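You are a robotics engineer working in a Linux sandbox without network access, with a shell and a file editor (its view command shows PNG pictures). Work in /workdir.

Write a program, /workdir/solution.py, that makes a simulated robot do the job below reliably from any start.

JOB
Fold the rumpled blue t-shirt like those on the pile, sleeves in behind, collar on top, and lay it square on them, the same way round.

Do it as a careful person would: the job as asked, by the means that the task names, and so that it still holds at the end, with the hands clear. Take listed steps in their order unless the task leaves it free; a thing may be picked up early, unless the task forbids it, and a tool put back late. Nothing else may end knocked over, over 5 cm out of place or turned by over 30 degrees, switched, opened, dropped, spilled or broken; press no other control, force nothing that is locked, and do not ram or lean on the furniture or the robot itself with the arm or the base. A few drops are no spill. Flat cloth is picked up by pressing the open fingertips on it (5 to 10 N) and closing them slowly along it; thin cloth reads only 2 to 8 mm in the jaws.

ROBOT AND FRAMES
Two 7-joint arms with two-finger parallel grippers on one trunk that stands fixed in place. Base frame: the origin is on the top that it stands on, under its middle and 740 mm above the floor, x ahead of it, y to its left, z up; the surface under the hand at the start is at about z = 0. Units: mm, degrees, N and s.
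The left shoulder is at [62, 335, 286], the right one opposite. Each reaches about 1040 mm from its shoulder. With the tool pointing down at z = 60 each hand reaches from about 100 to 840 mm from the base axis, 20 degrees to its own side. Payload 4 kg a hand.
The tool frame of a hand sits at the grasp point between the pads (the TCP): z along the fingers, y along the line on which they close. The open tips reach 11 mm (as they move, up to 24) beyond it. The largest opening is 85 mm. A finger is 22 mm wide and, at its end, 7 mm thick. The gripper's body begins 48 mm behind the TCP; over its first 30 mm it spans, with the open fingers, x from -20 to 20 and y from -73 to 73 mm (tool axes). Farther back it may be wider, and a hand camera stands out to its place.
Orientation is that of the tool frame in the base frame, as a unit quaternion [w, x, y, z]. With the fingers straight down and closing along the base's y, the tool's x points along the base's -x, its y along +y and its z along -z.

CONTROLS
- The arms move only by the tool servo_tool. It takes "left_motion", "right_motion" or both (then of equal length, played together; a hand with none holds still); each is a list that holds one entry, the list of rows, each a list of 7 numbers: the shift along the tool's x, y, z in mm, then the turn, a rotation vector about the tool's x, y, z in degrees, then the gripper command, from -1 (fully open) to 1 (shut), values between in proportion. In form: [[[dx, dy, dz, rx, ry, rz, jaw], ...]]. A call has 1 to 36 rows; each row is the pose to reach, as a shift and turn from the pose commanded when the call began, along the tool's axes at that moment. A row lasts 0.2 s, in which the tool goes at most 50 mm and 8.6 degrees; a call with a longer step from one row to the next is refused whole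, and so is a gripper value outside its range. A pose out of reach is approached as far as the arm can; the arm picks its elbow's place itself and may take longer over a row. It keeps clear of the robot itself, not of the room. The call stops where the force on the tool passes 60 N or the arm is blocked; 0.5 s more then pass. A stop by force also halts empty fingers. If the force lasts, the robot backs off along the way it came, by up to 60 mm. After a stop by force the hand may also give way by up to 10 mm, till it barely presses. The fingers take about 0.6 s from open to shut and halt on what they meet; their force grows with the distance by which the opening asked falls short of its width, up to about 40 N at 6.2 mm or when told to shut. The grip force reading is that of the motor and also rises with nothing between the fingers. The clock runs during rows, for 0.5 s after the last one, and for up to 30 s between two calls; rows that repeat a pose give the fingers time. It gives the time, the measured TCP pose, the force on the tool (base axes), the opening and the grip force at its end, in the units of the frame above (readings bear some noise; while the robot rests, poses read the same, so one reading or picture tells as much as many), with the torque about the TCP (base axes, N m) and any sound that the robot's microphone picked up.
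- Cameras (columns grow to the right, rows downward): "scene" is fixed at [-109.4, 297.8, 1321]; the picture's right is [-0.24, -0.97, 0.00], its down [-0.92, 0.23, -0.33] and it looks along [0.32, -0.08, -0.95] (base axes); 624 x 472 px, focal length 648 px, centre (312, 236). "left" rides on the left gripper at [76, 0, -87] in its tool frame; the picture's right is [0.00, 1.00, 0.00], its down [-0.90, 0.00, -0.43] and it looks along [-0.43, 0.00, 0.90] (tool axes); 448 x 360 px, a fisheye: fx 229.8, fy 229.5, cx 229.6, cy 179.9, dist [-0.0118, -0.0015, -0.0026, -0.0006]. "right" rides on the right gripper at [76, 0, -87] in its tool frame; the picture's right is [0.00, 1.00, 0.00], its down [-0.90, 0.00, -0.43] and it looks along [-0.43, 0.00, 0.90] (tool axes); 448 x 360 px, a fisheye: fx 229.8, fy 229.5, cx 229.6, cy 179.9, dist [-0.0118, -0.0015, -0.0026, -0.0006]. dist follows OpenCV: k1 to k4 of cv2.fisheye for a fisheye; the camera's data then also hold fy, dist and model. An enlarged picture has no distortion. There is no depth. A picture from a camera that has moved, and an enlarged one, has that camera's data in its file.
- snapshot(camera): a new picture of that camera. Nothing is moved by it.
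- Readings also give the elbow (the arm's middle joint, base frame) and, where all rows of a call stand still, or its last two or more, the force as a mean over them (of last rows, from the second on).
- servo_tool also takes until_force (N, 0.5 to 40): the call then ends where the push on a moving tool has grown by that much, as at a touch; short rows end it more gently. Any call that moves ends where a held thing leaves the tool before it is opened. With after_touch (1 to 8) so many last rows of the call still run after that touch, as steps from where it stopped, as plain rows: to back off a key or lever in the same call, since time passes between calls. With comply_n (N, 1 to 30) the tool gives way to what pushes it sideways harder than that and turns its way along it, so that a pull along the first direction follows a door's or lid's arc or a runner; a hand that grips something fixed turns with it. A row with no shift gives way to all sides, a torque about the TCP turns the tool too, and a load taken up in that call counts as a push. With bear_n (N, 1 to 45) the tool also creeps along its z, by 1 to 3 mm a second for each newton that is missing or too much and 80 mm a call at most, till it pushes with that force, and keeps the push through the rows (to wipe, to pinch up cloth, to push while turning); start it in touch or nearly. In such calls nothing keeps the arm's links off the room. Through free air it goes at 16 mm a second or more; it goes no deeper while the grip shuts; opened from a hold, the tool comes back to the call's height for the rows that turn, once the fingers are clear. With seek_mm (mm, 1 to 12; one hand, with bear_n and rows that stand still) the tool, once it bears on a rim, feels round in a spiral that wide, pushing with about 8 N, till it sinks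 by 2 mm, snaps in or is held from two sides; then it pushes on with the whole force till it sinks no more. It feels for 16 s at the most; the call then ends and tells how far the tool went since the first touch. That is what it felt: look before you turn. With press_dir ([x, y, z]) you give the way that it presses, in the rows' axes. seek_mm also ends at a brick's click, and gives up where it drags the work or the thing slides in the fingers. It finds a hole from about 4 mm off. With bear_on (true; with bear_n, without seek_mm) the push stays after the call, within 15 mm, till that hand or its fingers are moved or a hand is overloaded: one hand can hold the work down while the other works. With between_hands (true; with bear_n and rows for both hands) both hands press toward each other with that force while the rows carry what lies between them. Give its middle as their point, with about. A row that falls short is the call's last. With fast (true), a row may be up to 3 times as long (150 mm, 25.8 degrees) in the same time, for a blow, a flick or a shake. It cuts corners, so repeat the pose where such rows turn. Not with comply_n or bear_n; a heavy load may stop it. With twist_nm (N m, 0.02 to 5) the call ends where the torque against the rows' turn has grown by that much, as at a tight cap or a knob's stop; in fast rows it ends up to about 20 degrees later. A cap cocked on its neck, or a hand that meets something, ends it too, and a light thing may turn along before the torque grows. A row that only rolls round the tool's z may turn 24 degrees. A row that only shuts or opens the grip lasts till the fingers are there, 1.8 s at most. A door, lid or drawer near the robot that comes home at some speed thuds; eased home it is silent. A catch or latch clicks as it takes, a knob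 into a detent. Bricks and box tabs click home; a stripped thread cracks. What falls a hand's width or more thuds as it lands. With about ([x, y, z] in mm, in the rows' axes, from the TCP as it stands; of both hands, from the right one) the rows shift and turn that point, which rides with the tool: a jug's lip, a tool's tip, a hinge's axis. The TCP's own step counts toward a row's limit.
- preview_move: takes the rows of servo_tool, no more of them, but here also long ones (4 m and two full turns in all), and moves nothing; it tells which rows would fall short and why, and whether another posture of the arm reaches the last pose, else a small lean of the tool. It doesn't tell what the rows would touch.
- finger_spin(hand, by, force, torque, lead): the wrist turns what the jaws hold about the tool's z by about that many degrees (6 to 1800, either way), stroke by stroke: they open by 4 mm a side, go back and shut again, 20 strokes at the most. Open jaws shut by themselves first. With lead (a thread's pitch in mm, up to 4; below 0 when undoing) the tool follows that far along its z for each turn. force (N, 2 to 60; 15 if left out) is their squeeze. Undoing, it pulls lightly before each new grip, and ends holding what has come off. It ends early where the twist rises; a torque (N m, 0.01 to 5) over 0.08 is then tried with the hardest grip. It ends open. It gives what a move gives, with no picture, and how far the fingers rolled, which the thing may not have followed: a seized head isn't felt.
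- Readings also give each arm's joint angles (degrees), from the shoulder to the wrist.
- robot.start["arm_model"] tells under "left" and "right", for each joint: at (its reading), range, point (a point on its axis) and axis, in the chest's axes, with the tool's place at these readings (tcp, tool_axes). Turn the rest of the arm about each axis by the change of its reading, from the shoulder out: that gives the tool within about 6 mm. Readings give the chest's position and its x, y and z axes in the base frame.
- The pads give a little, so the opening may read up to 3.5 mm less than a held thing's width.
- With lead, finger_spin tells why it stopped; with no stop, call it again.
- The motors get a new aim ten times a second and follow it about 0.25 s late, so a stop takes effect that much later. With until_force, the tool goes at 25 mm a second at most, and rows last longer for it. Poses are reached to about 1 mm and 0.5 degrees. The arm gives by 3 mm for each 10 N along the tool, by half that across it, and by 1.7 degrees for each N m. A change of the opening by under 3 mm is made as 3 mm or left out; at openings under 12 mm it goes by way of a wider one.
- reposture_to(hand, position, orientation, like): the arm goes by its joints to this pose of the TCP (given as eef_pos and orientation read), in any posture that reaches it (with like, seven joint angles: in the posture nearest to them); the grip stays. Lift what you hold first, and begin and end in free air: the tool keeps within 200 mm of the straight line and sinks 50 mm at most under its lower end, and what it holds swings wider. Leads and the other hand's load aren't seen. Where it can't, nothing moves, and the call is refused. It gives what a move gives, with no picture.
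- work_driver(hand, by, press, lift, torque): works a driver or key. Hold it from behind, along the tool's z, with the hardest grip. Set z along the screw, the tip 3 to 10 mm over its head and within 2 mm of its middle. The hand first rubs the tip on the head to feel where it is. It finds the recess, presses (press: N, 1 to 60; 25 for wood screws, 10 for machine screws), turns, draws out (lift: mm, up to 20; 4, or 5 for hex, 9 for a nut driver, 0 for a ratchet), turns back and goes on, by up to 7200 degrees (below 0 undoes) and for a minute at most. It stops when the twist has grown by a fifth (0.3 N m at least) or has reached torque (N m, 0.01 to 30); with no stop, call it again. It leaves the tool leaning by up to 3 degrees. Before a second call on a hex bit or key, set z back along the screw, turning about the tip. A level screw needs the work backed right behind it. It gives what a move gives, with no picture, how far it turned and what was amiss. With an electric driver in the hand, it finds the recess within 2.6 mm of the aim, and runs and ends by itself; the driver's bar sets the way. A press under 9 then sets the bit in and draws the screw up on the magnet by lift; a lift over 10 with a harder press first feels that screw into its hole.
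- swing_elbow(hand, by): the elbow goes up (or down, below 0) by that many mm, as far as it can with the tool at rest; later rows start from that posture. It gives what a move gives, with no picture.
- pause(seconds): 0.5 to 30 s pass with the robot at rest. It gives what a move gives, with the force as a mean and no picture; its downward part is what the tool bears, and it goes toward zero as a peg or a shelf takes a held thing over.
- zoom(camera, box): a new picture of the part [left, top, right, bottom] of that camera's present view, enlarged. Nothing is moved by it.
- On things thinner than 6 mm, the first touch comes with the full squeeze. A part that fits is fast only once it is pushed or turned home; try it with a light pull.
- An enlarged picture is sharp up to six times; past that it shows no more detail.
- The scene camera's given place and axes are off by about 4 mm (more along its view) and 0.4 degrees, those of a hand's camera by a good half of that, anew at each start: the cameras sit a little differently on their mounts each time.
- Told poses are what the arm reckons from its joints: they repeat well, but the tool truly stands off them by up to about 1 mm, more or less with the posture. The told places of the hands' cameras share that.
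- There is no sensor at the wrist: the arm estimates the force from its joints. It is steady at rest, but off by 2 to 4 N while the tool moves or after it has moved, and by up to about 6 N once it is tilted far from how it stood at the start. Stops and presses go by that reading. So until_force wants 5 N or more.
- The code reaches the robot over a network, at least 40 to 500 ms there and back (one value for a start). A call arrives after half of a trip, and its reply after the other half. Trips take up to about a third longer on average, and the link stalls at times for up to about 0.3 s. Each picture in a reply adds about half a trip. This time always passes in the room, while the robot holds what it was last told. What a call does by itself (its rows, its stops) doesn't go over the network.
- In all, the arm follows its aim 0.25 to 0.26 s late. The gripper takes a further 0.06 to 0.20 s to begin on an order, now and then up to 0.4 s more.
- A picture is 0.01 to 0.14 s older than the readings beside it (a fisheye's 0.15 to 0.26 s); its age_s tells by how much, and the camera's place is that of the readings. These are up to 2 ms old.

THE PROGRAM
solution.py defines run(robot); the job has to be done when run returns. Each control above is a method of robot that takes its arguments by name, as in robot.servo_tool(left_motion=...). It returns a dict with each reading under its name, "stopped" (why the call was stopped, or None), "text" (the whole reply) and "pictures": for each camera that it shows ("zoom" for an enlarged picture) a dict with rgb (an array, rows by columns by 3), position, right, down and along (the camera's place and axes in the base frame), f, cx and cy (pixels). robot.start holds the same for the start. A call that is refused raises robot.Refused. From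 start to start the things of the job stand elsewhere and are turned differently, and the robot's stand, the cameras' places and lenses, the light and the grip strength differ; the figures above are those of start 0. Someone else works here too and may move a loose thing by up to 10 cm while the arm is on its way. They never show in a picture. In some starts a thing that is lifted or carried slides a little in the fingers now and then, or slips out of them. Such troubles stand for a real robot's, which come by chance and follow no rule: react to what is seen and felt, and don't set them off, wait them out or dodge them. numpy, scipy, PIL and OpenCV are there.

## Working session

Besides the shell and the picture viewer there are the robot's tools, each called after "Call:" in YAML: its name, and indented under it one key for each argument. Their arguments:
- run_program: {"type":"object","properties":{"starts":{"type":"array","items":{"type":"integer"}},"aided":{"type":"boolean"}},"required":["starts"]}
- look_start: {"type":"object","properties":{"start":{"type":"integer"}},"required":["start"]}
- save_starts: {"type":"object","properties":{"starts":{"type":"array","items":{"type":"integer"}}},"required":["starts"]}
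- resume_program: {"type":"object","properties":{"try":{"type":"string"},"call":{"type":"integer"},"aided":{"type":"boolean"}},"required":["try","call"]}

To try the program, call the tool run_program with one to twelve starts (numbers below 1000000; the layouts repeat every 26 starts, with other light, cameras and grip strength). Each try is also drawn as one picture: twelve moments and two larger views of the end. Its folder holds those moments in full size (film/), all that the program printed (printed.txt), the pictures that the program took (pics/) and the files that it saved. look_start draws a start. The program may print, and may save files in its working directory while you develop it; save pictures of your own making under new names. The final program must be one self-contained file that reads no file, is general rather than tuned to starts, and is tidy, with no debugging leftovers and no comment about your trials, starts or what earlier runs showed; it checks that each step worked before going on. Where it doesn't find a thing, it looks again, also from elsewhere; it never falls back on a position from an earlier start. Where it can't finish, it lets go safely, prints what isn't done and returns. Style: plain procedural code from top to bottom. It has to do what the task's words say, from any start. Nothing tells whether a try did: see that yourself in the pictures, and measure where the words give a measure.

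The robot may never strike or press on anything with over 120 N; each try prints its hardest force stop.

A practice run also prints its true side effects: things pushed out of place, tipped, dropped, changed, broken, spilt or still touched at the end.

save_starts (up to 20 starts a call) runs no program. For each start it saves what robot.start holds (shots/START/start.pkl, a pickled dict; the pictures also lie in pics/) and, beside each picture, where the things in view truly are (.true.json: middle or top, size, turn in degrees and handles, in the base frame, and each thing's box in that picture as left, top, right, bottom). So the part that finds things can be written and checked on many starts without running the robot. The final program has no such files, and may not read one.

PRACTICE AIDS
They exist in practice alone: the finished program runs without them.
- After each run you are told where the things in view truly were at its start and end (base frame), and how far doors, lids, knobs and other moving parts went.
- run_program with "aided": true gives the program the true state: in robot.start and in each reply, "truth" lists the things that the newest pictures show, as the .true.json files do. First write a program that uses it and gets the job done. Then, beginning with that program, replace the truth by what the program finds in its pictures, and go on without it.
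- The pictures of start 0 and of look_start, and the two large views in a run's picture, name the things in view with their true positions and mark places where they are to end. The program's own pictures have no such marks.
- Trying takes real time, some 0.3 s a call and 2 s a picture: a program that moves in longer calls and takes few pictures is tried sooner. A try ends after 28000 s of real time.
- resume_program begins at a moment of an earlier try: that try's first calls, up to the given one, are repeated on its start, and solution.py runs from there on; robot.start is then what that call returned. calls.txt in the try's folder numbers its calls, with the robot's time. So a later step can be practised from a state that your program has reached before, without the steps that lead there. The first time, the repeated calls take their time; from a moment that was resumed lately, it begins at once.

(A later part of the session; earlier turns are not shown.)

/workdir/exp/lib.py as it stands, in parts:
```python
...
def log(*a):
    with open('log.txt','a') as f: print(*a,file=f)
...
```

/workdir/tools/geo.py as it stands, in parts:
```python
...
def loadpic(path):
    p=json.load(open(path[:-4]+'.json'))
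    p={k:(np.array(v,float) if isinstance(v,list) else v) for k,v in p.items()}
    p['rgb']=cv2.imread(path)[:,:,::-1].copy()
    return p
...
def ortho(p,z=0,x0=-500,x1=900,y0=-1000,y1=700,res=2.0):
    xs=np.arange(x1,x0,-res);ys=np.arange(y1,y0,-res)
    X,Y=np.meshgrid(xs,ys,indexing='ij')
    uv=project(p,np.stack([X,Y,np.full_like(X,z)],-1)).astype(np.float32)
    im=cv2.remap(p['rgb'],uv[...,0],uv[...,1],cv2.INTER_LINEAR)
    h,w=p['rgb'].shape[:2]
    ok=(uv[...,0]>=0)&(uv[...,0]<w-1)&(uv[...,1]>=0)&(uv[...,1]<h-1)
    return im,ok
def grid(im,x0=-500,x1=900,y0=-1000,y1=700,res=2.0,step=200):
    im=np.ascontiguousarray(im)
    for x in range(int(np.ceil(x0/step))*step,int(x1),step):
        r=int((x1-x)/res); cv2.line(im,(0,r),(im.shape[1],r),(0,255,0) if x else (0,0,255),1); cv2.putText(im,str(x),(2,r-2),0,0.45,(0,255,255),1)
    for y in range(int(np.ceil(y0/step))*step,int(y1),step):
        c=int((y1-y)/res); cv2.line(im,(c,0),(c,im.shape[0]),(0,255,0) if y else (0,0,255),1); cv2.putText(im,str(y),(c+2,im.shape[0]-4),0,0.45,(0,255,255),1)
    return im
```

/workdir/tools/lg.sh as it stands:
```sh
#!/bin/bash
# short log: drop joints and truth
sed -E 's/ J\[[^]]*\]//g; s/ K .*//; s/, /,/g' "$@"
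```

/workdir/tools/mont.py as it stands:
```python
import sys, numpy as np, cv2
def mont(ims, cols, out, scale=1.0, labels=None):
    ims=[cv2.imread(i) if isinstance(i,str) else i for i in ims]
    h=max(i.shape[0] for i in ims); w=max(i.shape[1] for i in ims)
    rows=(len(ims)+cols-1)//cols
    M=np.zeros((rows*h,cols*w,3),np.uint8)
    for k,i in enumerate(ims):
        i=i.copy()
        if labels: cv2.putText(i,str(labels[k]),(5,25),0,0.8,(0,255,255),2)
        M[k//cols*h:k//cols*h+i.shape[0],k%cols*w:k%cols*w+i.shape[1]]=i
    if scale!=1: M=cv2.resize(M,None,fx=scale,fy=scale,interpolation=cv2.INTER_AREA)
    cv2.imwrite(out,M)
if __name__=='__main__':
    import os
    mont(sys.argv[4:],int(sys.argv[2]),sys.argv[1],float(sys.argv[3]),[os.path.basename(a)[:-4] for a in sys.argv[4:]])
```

View /workdir/view/a.png

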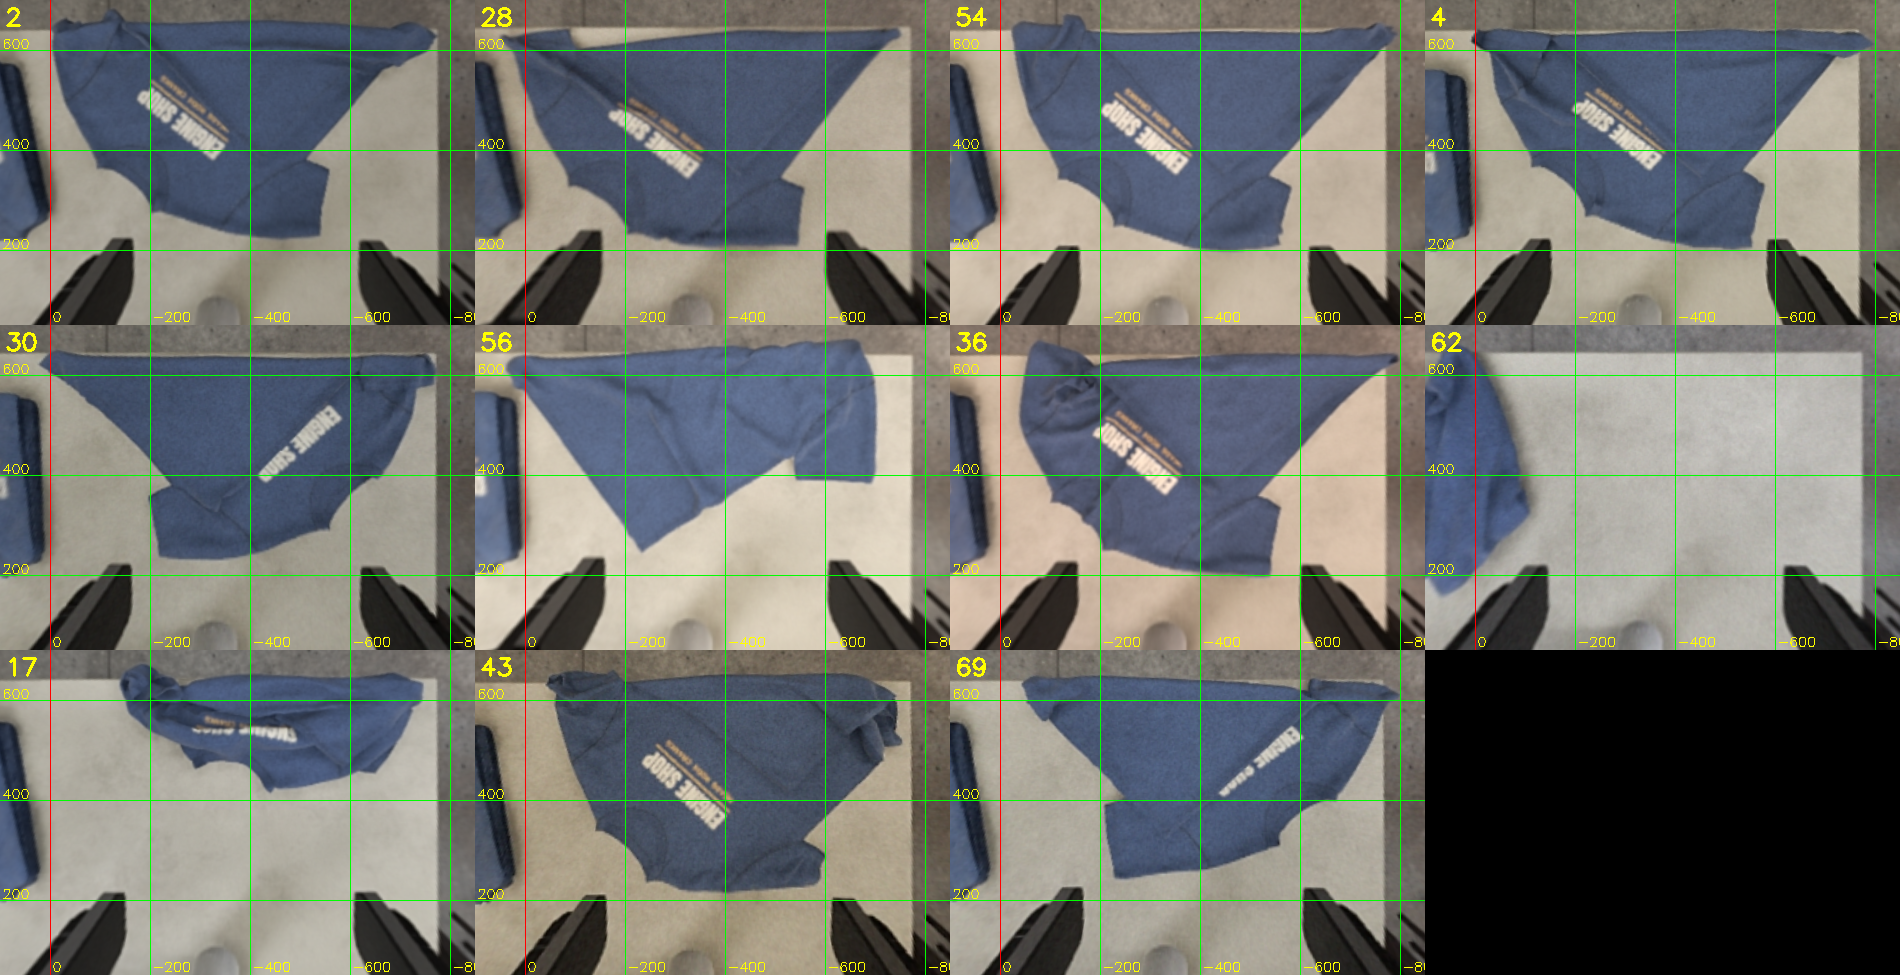

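```bash
cd /workdir; python3 - <<'E'
import re
for lane,s in enumerate([2,28,54,4,30,56,10,36,62,17,43,69]):
    t0=0;r0=0;o=[]
    for l in open(f'runs/007_start{s}/log.txt'):
        m=re.match(r'(\d+) (\S+).* t ([\d.]+) real (\d+)',l)
        if m:
            t,r=float(m[3]),int(m[4])
            if m[2] not in('repost','stretch','look'): o.append(f'{m[2][:5]} {t-t0:.1f}/{r-r0}')
            t0,r0=t,r
    print(s,'mode',lane%3,' '.join(o))
E
tools/lg.sh runs/007_start10/log.txt | head -12 | cut -c1-150; cat runs/007_start10/calls.txt | tail -3;  grep -hE "pinch|down|OFF" runs/007_start{62,17,30,43}/log.txt | tools/lg.sh | cut -c1-130; grep -h "lift t" runs/007_start*/log.txt | sed -E 's/.* K //'
```

```text
2 mode 0 grab 5.0/152 lift+ 6.0/261 down 3.5/129 pinch 9.0/304 lift 4.9/149 lay 3.5/106 down 4.8/104 pinch 9.1/236 raise 3.2/82 lay 7.4/67
28 mode 1 grab 5.2/196 lift+ 5.4/251 down 3.3/108 pinch 8.7/264 lift 4.3/144 lay 3.6/78 down 3.2/91 pinch 8.0/213 raise 3.2/109 lay 6.9/91
54 mode 2 grab 13.0/451 lift+ 5.5/194 down 3.7/105 pinch 7.6/226 lift 4.9/186 lay 3.6/102 down 4.2/101 pinch 7.8/273 raise 3.5/82 lay 7.6/73
4 mode 0 grab 5.6/212 lift+ 5.3/267 down 3.4/124 pinch 5.4/161 lift 4.6/156 lay 3.9/88 down 3.2/66 pinch 9.3/230 raise 3.0/92 lay 6.6/132
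30 mode 1 grab 4.2/146 lift+ 5.0/270 down 2.9/106 pinch 5.0/121 lift 4.2/125 lay 3.2/66 down 3.1/53 pinch 2.8/49 raise 3.5/86 lay 7.4/144
56 mode 2 grab 5.4/209 lift+ 5.8/279 down 3.0/109 pinch 7.0/222 lift 4.9/134 lay 3.9/71 down 2.8/63 pinch 7.7/171 raise 3.9/108 lay 7.5/160
10 mode 0 grab 8.2/222 lift+ 5.1/220 down 2.9/110
36 mode 1 grab 12.7/477 lift+ 5.7/207 down 2.7/78 pinch 7.9/231 lift 4.3/150 lay 3.3/76 down 2.5/52 pinch 7.7/174 raise 2.9/71 lay 7.7/88
62 mode 2 grab 13.0/416 lift+ 5.4/188 down 4.2/105 pinch 7.3/222 lift 4.4/150 lay 3.9/108 down 4.5/128 pinch 2.7/68 raise 4.1/98 lay 7.3/74
17 mode 0 grab 9.1/325 lift+ 5.5/266 down 3.2/96 pinch 5.1/162 lift 4.3/147 lay 3.4/80 down 3.1/83 pinch 4.9/172 raise 3.3/147 lay 6.9/193
43 mode 1 grab 8.8/330 lift+ 5.9/250 down 3.2/89 pinch 3.3/122 lift 5.1/164 lay 3.5/88 down 3.6/89 pinch 9.1/318 raise 3.2/92 lay 7.4/125
69 mode 2 grab 4.5/165 lift+ 5.2/220 down 3.4/120 pinch 7.5/250 lift 4.2/136 lay 3.3/72 down 2.7/47 pinch 7.1/183 raise 4.0/126 lay 7.3/140
lane 6
1 repost left t 7.0 real 8  l[400,80,330] f[1,3,0] o85.1 r[460,-571,312] f[0,0,0] o85.1
2 repost right t 14.9 real 18  l[400,80,330] f[1,3,0] o85.1 r[349,-368,250] f[0,0,0] o85.1
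3 grab t 23.1 real 240  l[400,80,330] f[1,3,0] o85.1 r[348,-368,112] f[-1,-1,0] o6.8
4 lift+lay t 28.2 real 460  l[400,80,330] f[1,3,0] o85.1 r[399,-460,170] f[-1,1,0] o6.5
5 snap left 
6 snap scene 
tail [427,-159]
7 down t 31.1 real 570  l[428,-164,20] f[-2,-1,9] o86.4 r[400,-460,170] f[-1,1,0] o6.5
   OFF left [0,-5,7] 1.3 []
Traceback (most recent call last):
  File "solution.py",line 113,in run
5 28.2 s snapshot
6 28.4 s snapshot
7 31.1 s servo_tool
7 down t 37.6 real 726  l[349,-204,24] f[-1,0,6] o50.4 r[400,-460,170] f[1,0,2] o7.3
8 pinch t 44.9 real 948  l[348,-205,27] f[-1,-2,4] o7.7 r[400,-460,170] f[0,1,2] o7.3
15 down t 59.5 real 1379  l[380,-40,500] f[0,0,-2] o6.8 r[415,-97,21] f[-2,-2,6] o50.4
16 pinch t 62.2 real 1447  l[380,-40,500] f[0,0,-2] o6.8 r[415,-98,24] f[-2,0,2] o0.0
7 down t 33.6 real 708  l[412,-133,13] f[-2,0,2] o85.1 r[400,-460,170] f[0,-1,1] o7.6
8 pinch t 38.7 real 870  l[411,-135,24] f[-2,-1,7] o4.5 r[400,-460,170] f[0,-1,1] o7.6
15 down t 51.8 real 1241  l[381,-38,496] f[2,-2,-1] o4.5 r[435,-234,15] f[0,-2,7] o85.1
16 pinch t 56.7 real 1413  l[381,-38,496] f[2,-2,-1] o4.5 r[436,-234,28] f[0,-1,7] o10.4
7 down t 26.8 real 539  l[356,-226,23] f[-2,0,3] o50.4 r[400,-460,170] f[0,0,-1] o10.3
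8 pinch t 31.8 real 660  l[356,-228,26] f[0,-2,8] o4.0 r[400,-460,170] f[0,0,-1] o10.3
   OFF left [4,-2,-7] 0.4 []
15 down t 44.5 real 942  l[380,-40,501] f[0,1,-2] o3.6 r[448,-371,23] f[-1,-2,4] o50.9
16 pinch t 47.3 real 991  l[380,-40,501] f[0,1,-2] o3.6 r[450,-370,26] f[0,1,7] o3.6
7 down t 32.3 real 685  l[424,-138,24] f[0,0,6] o50.0 r[400,-459,170] f[-1,0,-2] o7.3
8 pinch t 35.6 real 807  l[424,-139,28] f[1,-2,7] o4.9 r[400,-459,170] f[-1,0,-2] o7.3
   OFF left [2,-3,-7] 0.4 []
15 down t 50.0 real 1202  l[378,-40,502] f[1,-2,0] o4.5 r[408,-250,29] f[-4,-1,19] o51.1
   OFF right [0,1,7] 0.8 []
16 pinch t 59.1 real 1520  l[378,-40,502] f[1,-2,0] o4.5 r[408,-250,32] f[-1,0,8] o8.4
[[471, -411, 114], [425, -318, 348], [486, -316, 794], [446, -391, 162], [532, -347, 479]]
[[470, -358, 101], [448, -307, 342], [508, -317, 801], [497, -294, 162], [429, -301, 469]]
[[519, -438, 83], [360, -351, 330], [482, -317, 795], [456, -468, 159], [454, -288, 468]]
[[445, -288, 367], [485, -326, 786], [494, -217, 292], [422, -427, 64], [573, -302, 148]]
[[396, -333, 49], [442, -260, 285], [538, -332, 706], [490, -326, 89], [449, -261, 376]]
[[466, -423, 86], [455, -224, 336], [478, -314, 798], [440, -342, 145], [541, -319, 476]]
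[[511, -338, 77], [523, -209, 335], [487, -317, 795], [458, -315, 125], [558, -281, 448]]
[[505, -340, 79], [381, -365, 330], [487, -323, 796], [472, -290, 140], [418, -294, 450]]
[[408, -300, 403], [486, -318, 792], [569, -301, 268], [432, -314, 64], [493, -387, 137]]
[[475, -348, 393], [458, -325, 754], [475, -275, 702], [491, -272, 394], [496, -317, 772]]
[[444, -288, 422], [481, -336, 780], [545, -343, 306], [531, -375, 110], [506, -279, 186]]
```

```bash
cd /workdir; python3 -c "
import sys,glob; sys.path.insert(0,'tools')
from mont import mont
from geo import *
ims=[];L=[]
for s in [54,30]:
    f=sorted(glob.glob(f'runs/007_start{s}/pics/*right.png'))[-1]
    im,ok=ortho(loadpic(f),3,150,700,-850,50,1); ims.append(grid(im[:,:,::-1],150,700,-850,50,1,100)); L.append(s)
mont(ims,2,'view/a.png',1,L)
ims=[]
for s in [62,17,43,56]:
    fs=sorted(glob.glob(f'runs/007_start{s}/pics/*.png'))[3:]
    ims+=[[f for f in fs if 'left' in f][0],[f for f in fs if 'right' in f][1]]
mont(ims,4,'view/b.png',0.9,[x[9:-4].replace('/pics/',' ') for x in ims])
"
```

```text
(no output)
```

View /workdir/view/a.png

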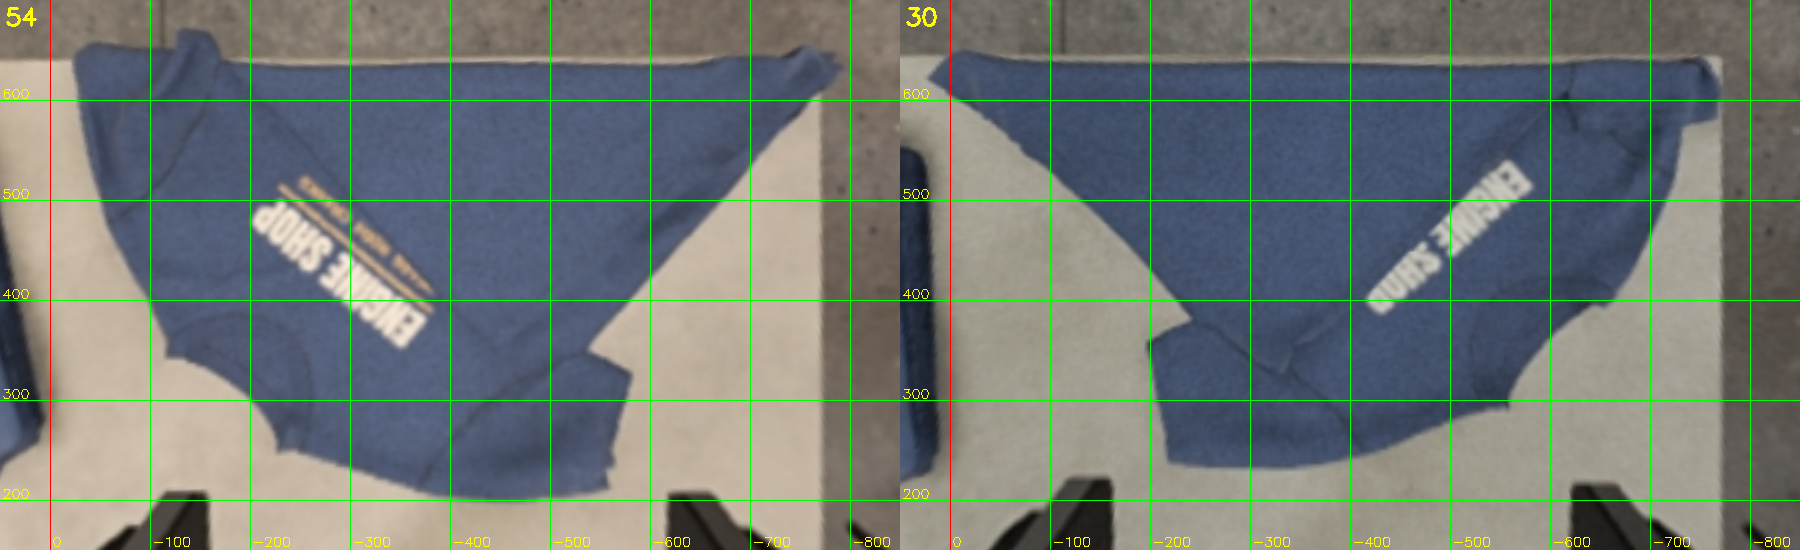

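View /workdir/view/b.png

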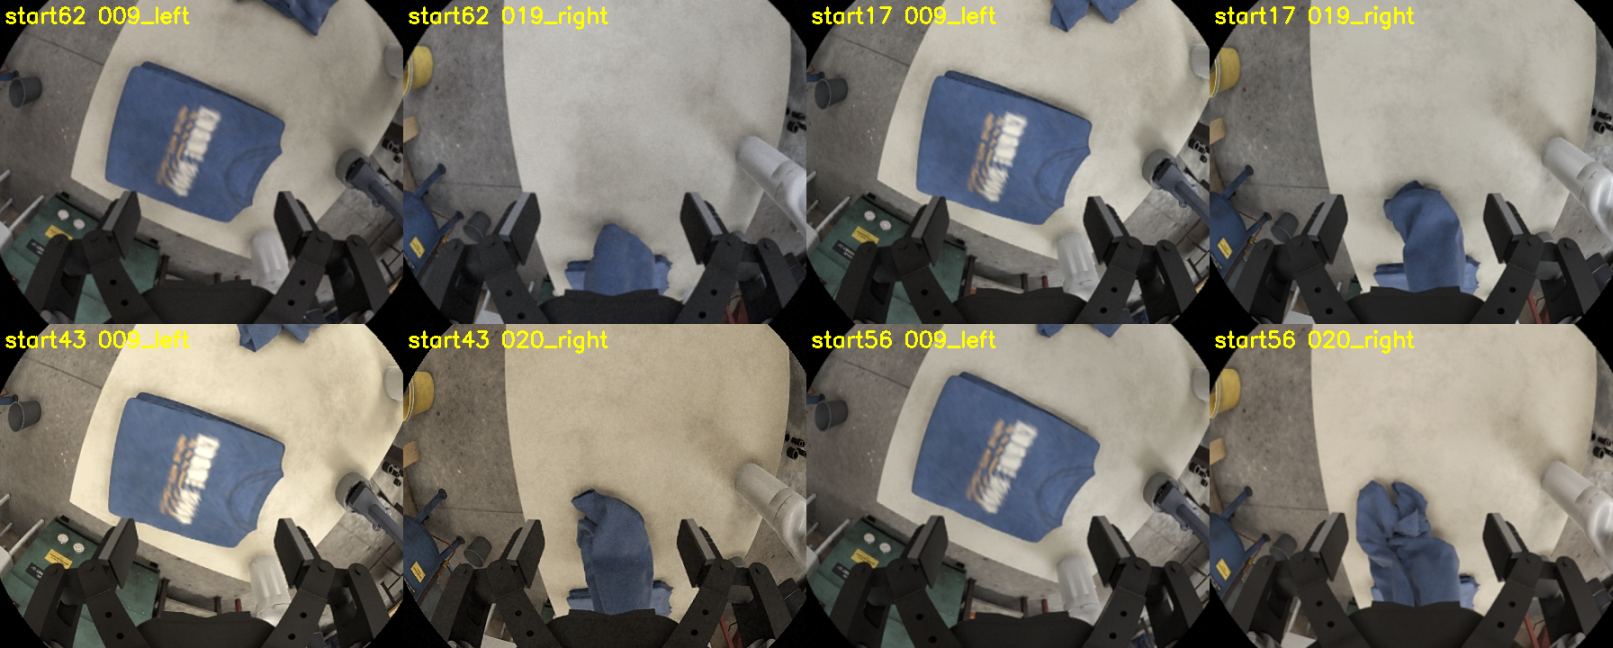

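```bash
cd /workdir
cat > tools/layouts.py <<'E'
import sys; sys.path.insert(0,'/workdir/tools')
from geo import *
from mont import mont
X0,X1,Y0,Y1,RES=-700,1100,-1000,800,4.
def rect(c,a,sx,sy):
    u=np.array([np.cos(np.radians(a)),np.sin(np.radians(a))]);v=np.array([-u[1],u[0]])
    return np.array([c+i*sx/2*u+j*sy/2*v for i,j in((1,1),(-1,1),(-1,-1),(1,-1))])
def px(P): return np.stack([(Y1-P[...,1])/RES,(X1-P[...,0])/RES],-1)
out={};ims=[]
for i in range(26):
    s=pickle.load(open(f'/workdir/shots/{i}/start.pkl','rb'))
    a=0 if i in(2,4,10,17,5,15,23) else (45 if i in(0,3,9,14) else -45)
    if a==0: a=90
    E=0;mos=None
    os_=[]
    for c in ['left','right','scene']:
        im,ok=ortho(s['pictures'][c],0,X0,X1,Y0,Y1,RES); g=np.log(cv2.GaussianBlur(im.astype(np.float32).mean(-1),(0,0),0.7)+10)
        ok=cv2.erode((ok&(im.max(-1)>25)).astype(np.uint8),np.ones((7,7)))>0
        os_.append((g,ok)); mos=im if mos is None else np.where(ok[...,None],im,mos)
    u=np.array([np.cos(np.radians(a)),np.sin(np.radians(a))]);v=np.array([-u[1],u[0]])
    def prof(n,t):
        ds=np.arange(-1000,1000,2.);ts=np.arange(-1000,1000,8.)
        sc=0
        for g,ok in os_:
            P=ds[:,None,None]*n+ts[None,:,None]*t
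            q1=px(P-5*n).astype(np.float32);q2=px(P+5*n).astype(np.float32)
            d=(cv2.remap(g,q1,None,1)-cv2.remap(g,q2,None,1))*cv2.remap(ok.astype(np.float32),q1,None,0)*(cv2.remap(g,q1,None,1)>4.7)
            sc=sc+np.clip(d,0,0.5).sum(1)
        return ds,sc
    res=[]
    for n,t,L in((u,v,1200),(v,u,700)):
        ds,p=prof(n,t);_,m=prof(-n,t)
        best=max((np.interp(c+L/2,ds,p)+np.interp(-(c-L/2),ds,m),c) for c in np.arange(-L/2+40,L/2-40,2))
        res.append(best[1])
    c=res[0]*u+res[1]*v
    th=[t for cc in('scene','left','right') for t in json.load(open(f'/workdir/shots/{i}/pics/000_{cc}.true.json'))['things']]
    pile=[(t['centre'][:2],t['yaw']) for t in th if t['name'].startswith('folded') and t['centre'][2]>20]
    out[i]=dict(c=c.tolist(),a=a,heap=th[0]['centre'][:2],pile=pile[0] if pile else None)
    print(i,a,'u',res[0]-600,res[0]+600,'v',res[1]-350,res[1]+350,out[i]['pile'])
    mos=np.ascontiguousarray(mos[:,:,::-1]); cv2.polylines(mos,[px(rect(c,a,1200,700)).astype(np.int32)],True,(0,0,255))
    if not pile: ims.append((i,grid(mos,X0,X1,Y0,Y1,RES)))
json.dump(out,open('/workdir/tools/layouts.json','w'))
mont([x[1] for x in ims],4,'/workdir/view/a.png',1,[x[0] for x in ims])
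E
python3 tools/layouts.py
python3 - <<'E'
import cv2
from glob import glob
a=cv2.imread('/workdir/runs/005_start4/pics/010_left.png'); b=cv2.imread('/workdir/shots/6/pics/000_scene.png')[200:400,0:300]; c=cv2.imread('/workdir/shots/12/pics/000_scene.png')[0:230,170:320]
import sys; sys.path.insert(0,'/workdir/tools')
from mont import mont
mont([cv2.resize(b,None,fx=2,fy=2),cv2.resize(c,None,fx=1.8,fy=1.8)],2,'/workdir/view/b.png')
E
```

```text
0 45 u -524.0 676.0 v -458.0 242.0 None
1 -45 u -284.0 916.0 v -248.0 452.0 ([498.0, -450.0], -28.0)
2 90 u -782.0 418.0 v -642.0 58.0 ([383.0, 169.0], 104.0)
3 45 u -574.0 626.0 v -416.0 284.0 None
4 90 u -774.0 426.0 v -642.0 58.0 ([377.0, 154.0], 95.0)
5 90 u -816.0 384.0 v -548.0 152.0 None
6 -45 u -330.0 870.0 v -298.0 402.0 ([441.0, -369.0], -33.0)
7 -45 u -280.0 920.0 v -248.0 452.0 ([493.0, -412.0], -56.0)
8 -45 u -276.0 924.0 v -250.0 450.0 ([462.0, -513.0], -43.0)
9 45 u -572.0 628.0 v -402.0 298.0 None
10 90 u -1160.0 40.0 v -640.0 60.0 ([379.0, 175.0], 98.0)
11 -45 u -336.0 864.0 v -238.0 462.0 ([471.0, -412.0], -55.0)
12 -45 u -280.0 920.0 v -246.0 454.0 ([506.0, -375.0], -50.0)
13 -45 u -332.0 868.0 v -246.0 454.0 ([506.0, -367.0], -51.0)
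14 45 u -576.0 624.0 v -406.0 294.0 None
15 90 u -824.0 376.0 v -600.0 100.0 ([244.0, -606.0], -86.0)
16 -45 u -280.0 920.0 v -248.0 452.0 ([502.0, -415.0], -45.0)
17 90 u -784.0 416.0 v -638.0 62.0 ([370.0, 181.0], 101.0)
18 -45 u -282.0 918.0 v -248.0 452.0 ([467.0, -438.0], -28.0)
19 -45 u -284.0 916.0 v -248.0 452.0 ([499.0, -373.0], -56.0)
20 -45 u -326.0 874.0 v -308.0 392.0 ([467.0, -420.0], -31.0)
21 -45 u -526.0 674.0 v -356.0 344.0 None
22 -45 u -282.0 918.0 v -246.0 454.0 ([467.0, -388.0], -23.0)
23 90 u -822.0 378.0 v -550.0 150.0 None
24 -45 u -522.0 678.0 v -356.0 344.0 None
25 -45 u -284.0 916.0 v -238.0 462.0 ([476.0, -463.0], -36.0)
```

View /workdir/view/a.png

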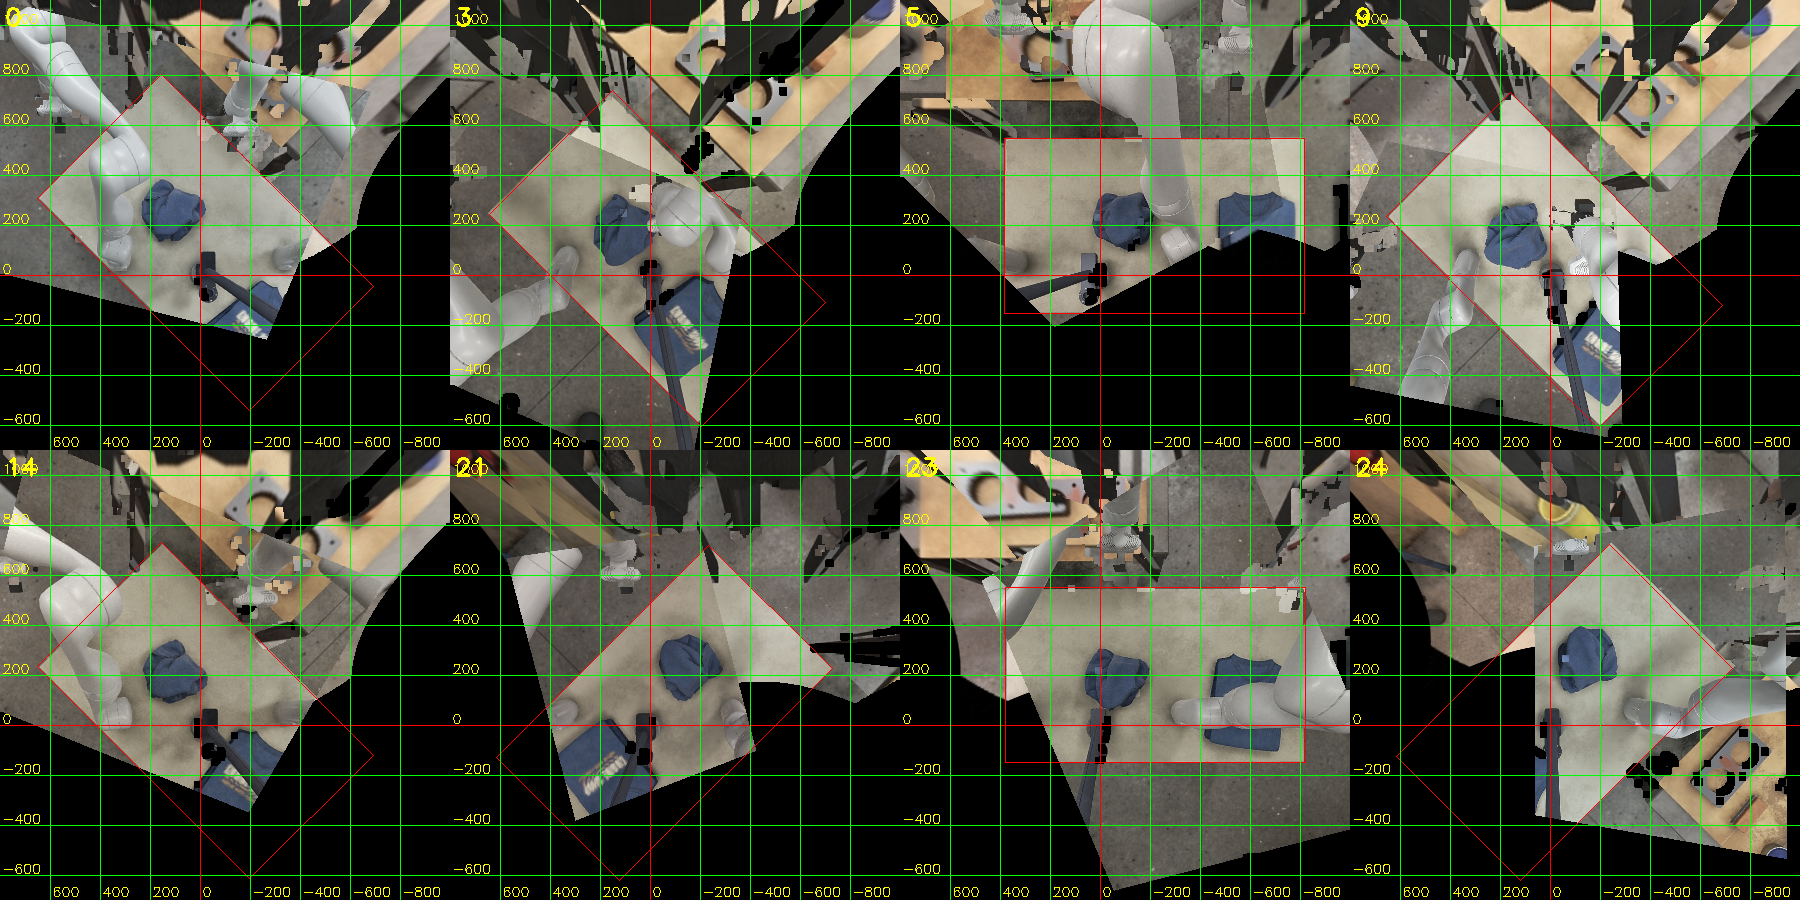

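View /workdir/view/b.png

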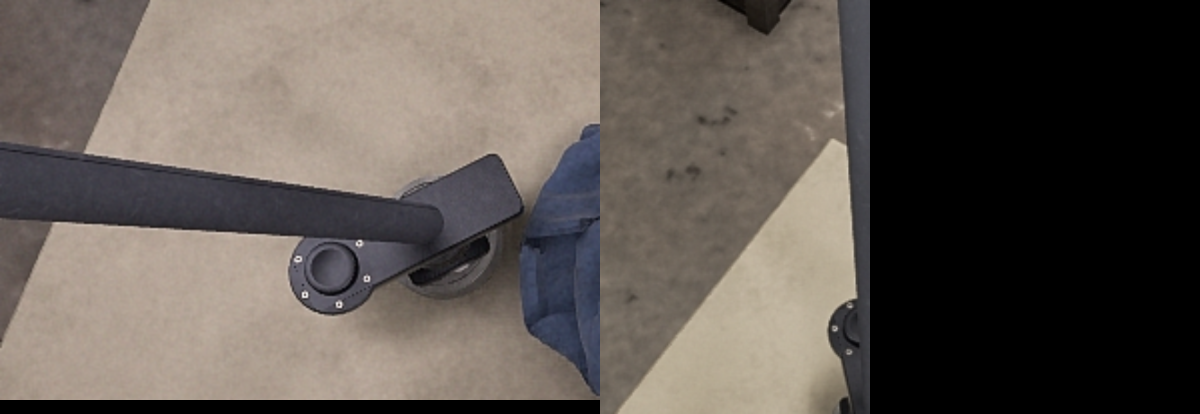

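```bash
cd /workdir; ls; cat exp/lib.py
```

```text
__pycache__
exp
mk.sh
pics
runs
shots
solution.py
start0
tools
view
import time, json, pickle, traceback
import numpy as np, cv2
from scipy.spatial.transform import Rotation as Rot
HANDS=('left','right')
SH={'left':np.array([60.,330]),'right':np.array([60.,-330])}
class S: pass
def log(*a):
    with open('log.txt','a') as f: print(*a,file=f)
def ri(a): return np.round(np.array(a,float)).astype(int).tolist()
def quat(q): return Rot.from_quat([q[1],q[2],q[3],q[0]]).as_matrix()
def Rz(a): return Rot.from_euler('z',a,degrees=True).as_matrix()
def unit(a): return np.array([np.cos(np.radians(a)),np.sin(np.radians(a)),0])
def ang(d): return np.degrees(np.arctan2(d[1],d[0]))
def wrap(a,m=360): return (a+m/2)%m-m/2
def heading(h,p): return ang(np.array(p[:2])-SH[h])
def other(h): return 'left' if h=='right' else 'right'
TILTS=np.arange(0,100,0.5)
def tilt_for(h,p):
    r=np.linalg.norm(np.array(p[:2])-SH[h]); t=np.radians(TILTS)
    a=r-310*np.sin(t); b=p[2]+310*np.cos(t)-286; d=np.hypot(a,b)
    j4=np.arccos(np.clip((d*d-421**2-314**2)/(2*421*314),-1,1))
    j2=np.arctan2(a,b)-np.arctan2(314*np.sin(j4),421+314*np.cos(j4))
    bad=np.maximum(d-700,0)+np.maximum(np.degrees(np.pi-t-j2-j4)-100,0)*5
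    return TILTS[np.argmin(bad)]
def orient(h,p,yaw,lean=None):
    R=Rz(yaw)@np.diag([1.,-1,-1])
    v=tilt_for(h,p)*unit(heading(h,p))
    if lean is not None: v=v+lean
    return Rot.from_rotvec([v[1],-v[0],0],degrees=True).as_matrix()@R
def near_yaw(h,p,yaw): return heading(h,p)+wrap(yaw-heading(h,p),180)
def init(robot):
    S.robot=robot; S.last=robot.start; S.cmd={}; S.st={}; S.t0=time.time(); S.n=0
    for h in HANDS:
        p,R=S.cmd[h]=meas(h); o=S.last[h+'_opening']
        z=R[:,2]; ax=np.cross([0,0,-1],z); s=np.linalg.norm(ax)
        R0=Rot.from_rotvec(-ax/max(s,1e-9)*np.arctan2(s,-z[2])).as_matrix()@R
        S.st[h]=np.r_[p,ang(R0[:,0]),1.0 if o<25 else 1-2*min(o,85)/85,0,0]
def meas(h): return np.array(S.last[h+'_eef_pos'],float),quat(S.last[h+'_orientation'])
def note(r,tag=''):
    S.last={**S.last,**r}; S.n+=1
    k=ri(shirt()) if S.last.get('truth') and any(t['name']=='blue t-shirt' for t in S.last['truth']) else ''
    log(S.n,tag,'t',r.get('t'),'real %.0f'%(time.time()-S.t0),r.get('stopped') or '',*[f"{h[0]}{ri(S.last[h+'_eef_pos'])} f{ri(S.last[h+'_contact_force'])} o{S.last[h+'_opening']} J{ri(S.last[h+'_joint angles'])}" for h in HANDS],'K',k)
def play(paths,tag='',**kw):
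    n=len(next(iter(paths.values())))
    for i in range(0,n,36):
        args={}
        for h,p in paths.items():
            p0,R0=S.cmd[h]
            args[h+'_motion']=[[[*map(float,R0.T@(q-p0)),*map(float,Rot.from_matrix(R0.T@R).as_rotvec(degrees=True)),float(j)] for q,R,j in p[i:i+36]]]
        r=S.robot.servo_tool(**args,**kw); note(r,tag)
        for h,p in paths.items():
            q,R,j=p[i:i+36][-1]; m=meas(h)
            off=np.linalg.norm(m[0]-q)>6 or Rot.from_matrix(m[1].T@R).magnitude()>0.05
            if off and not kw.get('bear_n'): log('   OFF',h,ri(m[0]-q),round(np.degrees(Rot.from_matrix(m[1].T@R).magnitude()),1),[l for l in r['text'].split('\n') if 'row' in l])
            S.cmd[h]=m if (off or r['stopped'] or kw.get('bear_n')) else (q,R)
        if r['stopped']: break
    return r
def pose(h,s): return s[:3],orient(h,s[:3],s[3],np.r_[s[5:7],0]),s[4]
def move(*legs,step=48,tag='',**kw):
    # leg: {hand:(pos,yaw,jaw,lean)}, None keeps
    hs=[h for h in HANDS if any(h in l for l in legs)]
    cur={h:S.st[h].copy() for h in hs}; paths={h:[] for h in hs}
    fast=max([step]+[l.get('step',0) for l in legs])>49
    for h in hs:
        p,R,_=pose(h,cur[h]); p0,R0=S.cmd[h]
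        if np.linalg.norm(p-p0)>6 or Rot.from_matrix(R0.T@R).magnitude()>0.02:
            n=int(max(np.linalg.norm(p-p0)/40,np.degrees(Rot.from_matrix(R0.T@R).magnitude())/7))+1
            rv=Rot.from_matrix(R0.T@R).as_rotvec()
            paths[h]=[(p0+(p-p0)*t,R0@Rot.from_rotvec(rv*t).as_matrix(),cur[h][4]) for t in np.arange(1,n+1)/n]
    n=max(len(p) for p in paths.values())
    for h in hs: paths[h]+=[pose(h,cur[h])]*(n-len(paths[h]))
    for l in legs:
        nxt={}; ts=np.linspace(0,1,41); cost=np.full(40,l.get('n',1)/40-1e-9); st=l.get('step',step)
        for h in hs:
            g=tuple(l.get(h,()))+(None,)*4; s=cur[h].copy()
            if g[0] is not None: s[:3]=g[0]
            if g[1] is not None: s[3]=g[1]
            if g[2] is not None: s[4]=g[2]
            if g[3] is not None: s[5:7]=g[3][:2]
            nxt[h]=s
            Rs=Rot.from_matrix([pose(h,cur[h]+(s-cur[h])*t)[1] for t in ts])
            cost=np.maximum(cost,np.maximum(np.linalg.norm(s[:3]-cur[h][:3])/40/st,np.degrees((Rs[:-1].inv()*Rs[1:]).magnitude())/(14 if fast else 7.3)))
        cum=np.r_[0,np.cumsum(cost)]; n=int(np.ceil(cum[-1]))
        for h in hs: paths[h]+=[pose(h,cur[h]+(nxt[h]-cur[h])*t) for t in np.interp(np.arange(1,n+1)/n*cum[-1],cum,ts)]
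        cur=nxt
    if fast: kw['fast']=True
    r=play(paths,tag,**kw)
    for h in hs:
        S.st[h]=cur[h]
        if r['stopped'] or kw.get('bear_n'): S.st[h][:3]=S.cmd[h][0]
    return r
def snap(c,tag=''):
    r=S.robot.snapshot(camera=c); S.n+=1; log(S.n,'snap',c,tag); return r['pictures'][c]
def repost(h,p,yaw):
    p=np.array(p,float); R=orient(h,p,yaw); q=Rot.from_matrix(R).as_quat(); hd=heading(h,p); sg=-1 if h=='left' else 1
    r=S.robot.reposture_to(hand=h,position=[float(x) for x in p],orientation=[float(q[3]),*map(float,q[:3])],like=[float(sg*hd),5,0,95,0,80,0]); note(r,'repost '+h); S.cmd[h]=(p,R); S.st[h]=np.r_[p,yaw,-1,0,0]
def shirt():
    t=[t for t in S.last['truth'] if t['name']=='blue t-shirt'][0]
    return np.array(t['own_corners']+[t['neck']])
def project(p,P):
    d=np.asarray(P,float)-p['position']
    x=d@p['right'];y=d@p['down'];z=d@p['along']
    if p.get('model')=='fisheye':
        r=np.hypot(x,y)+1e-9; th=np.arctan2(r,z); k=p['dist']; t2=th*th
        td=th*(1+t2*(k[0]+t2*(k[1]+t2*(k[2]+t2*k[3])))); td=np.where(th<1.3,td,10)
        return np.stack([p['cx']+p['f']*td*x/r,p['cy']+p['fy']*td*y/r],-1)
    z=np.where(z>1,z,1e-3)
    return np.stack([p['cx']+p['f']*x/z,p['cy']+p['f']*y/z],-1)
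def jaw(o): return 1-2*o/85
def at(p,z): return np.array([p[0],p[1],z],float)
def run(robot):
    init(robot)
    try: main(robot)
    except Exception: log(traceback.format_exc()); print('EXC',traceback.format_exc()[-300:])
```

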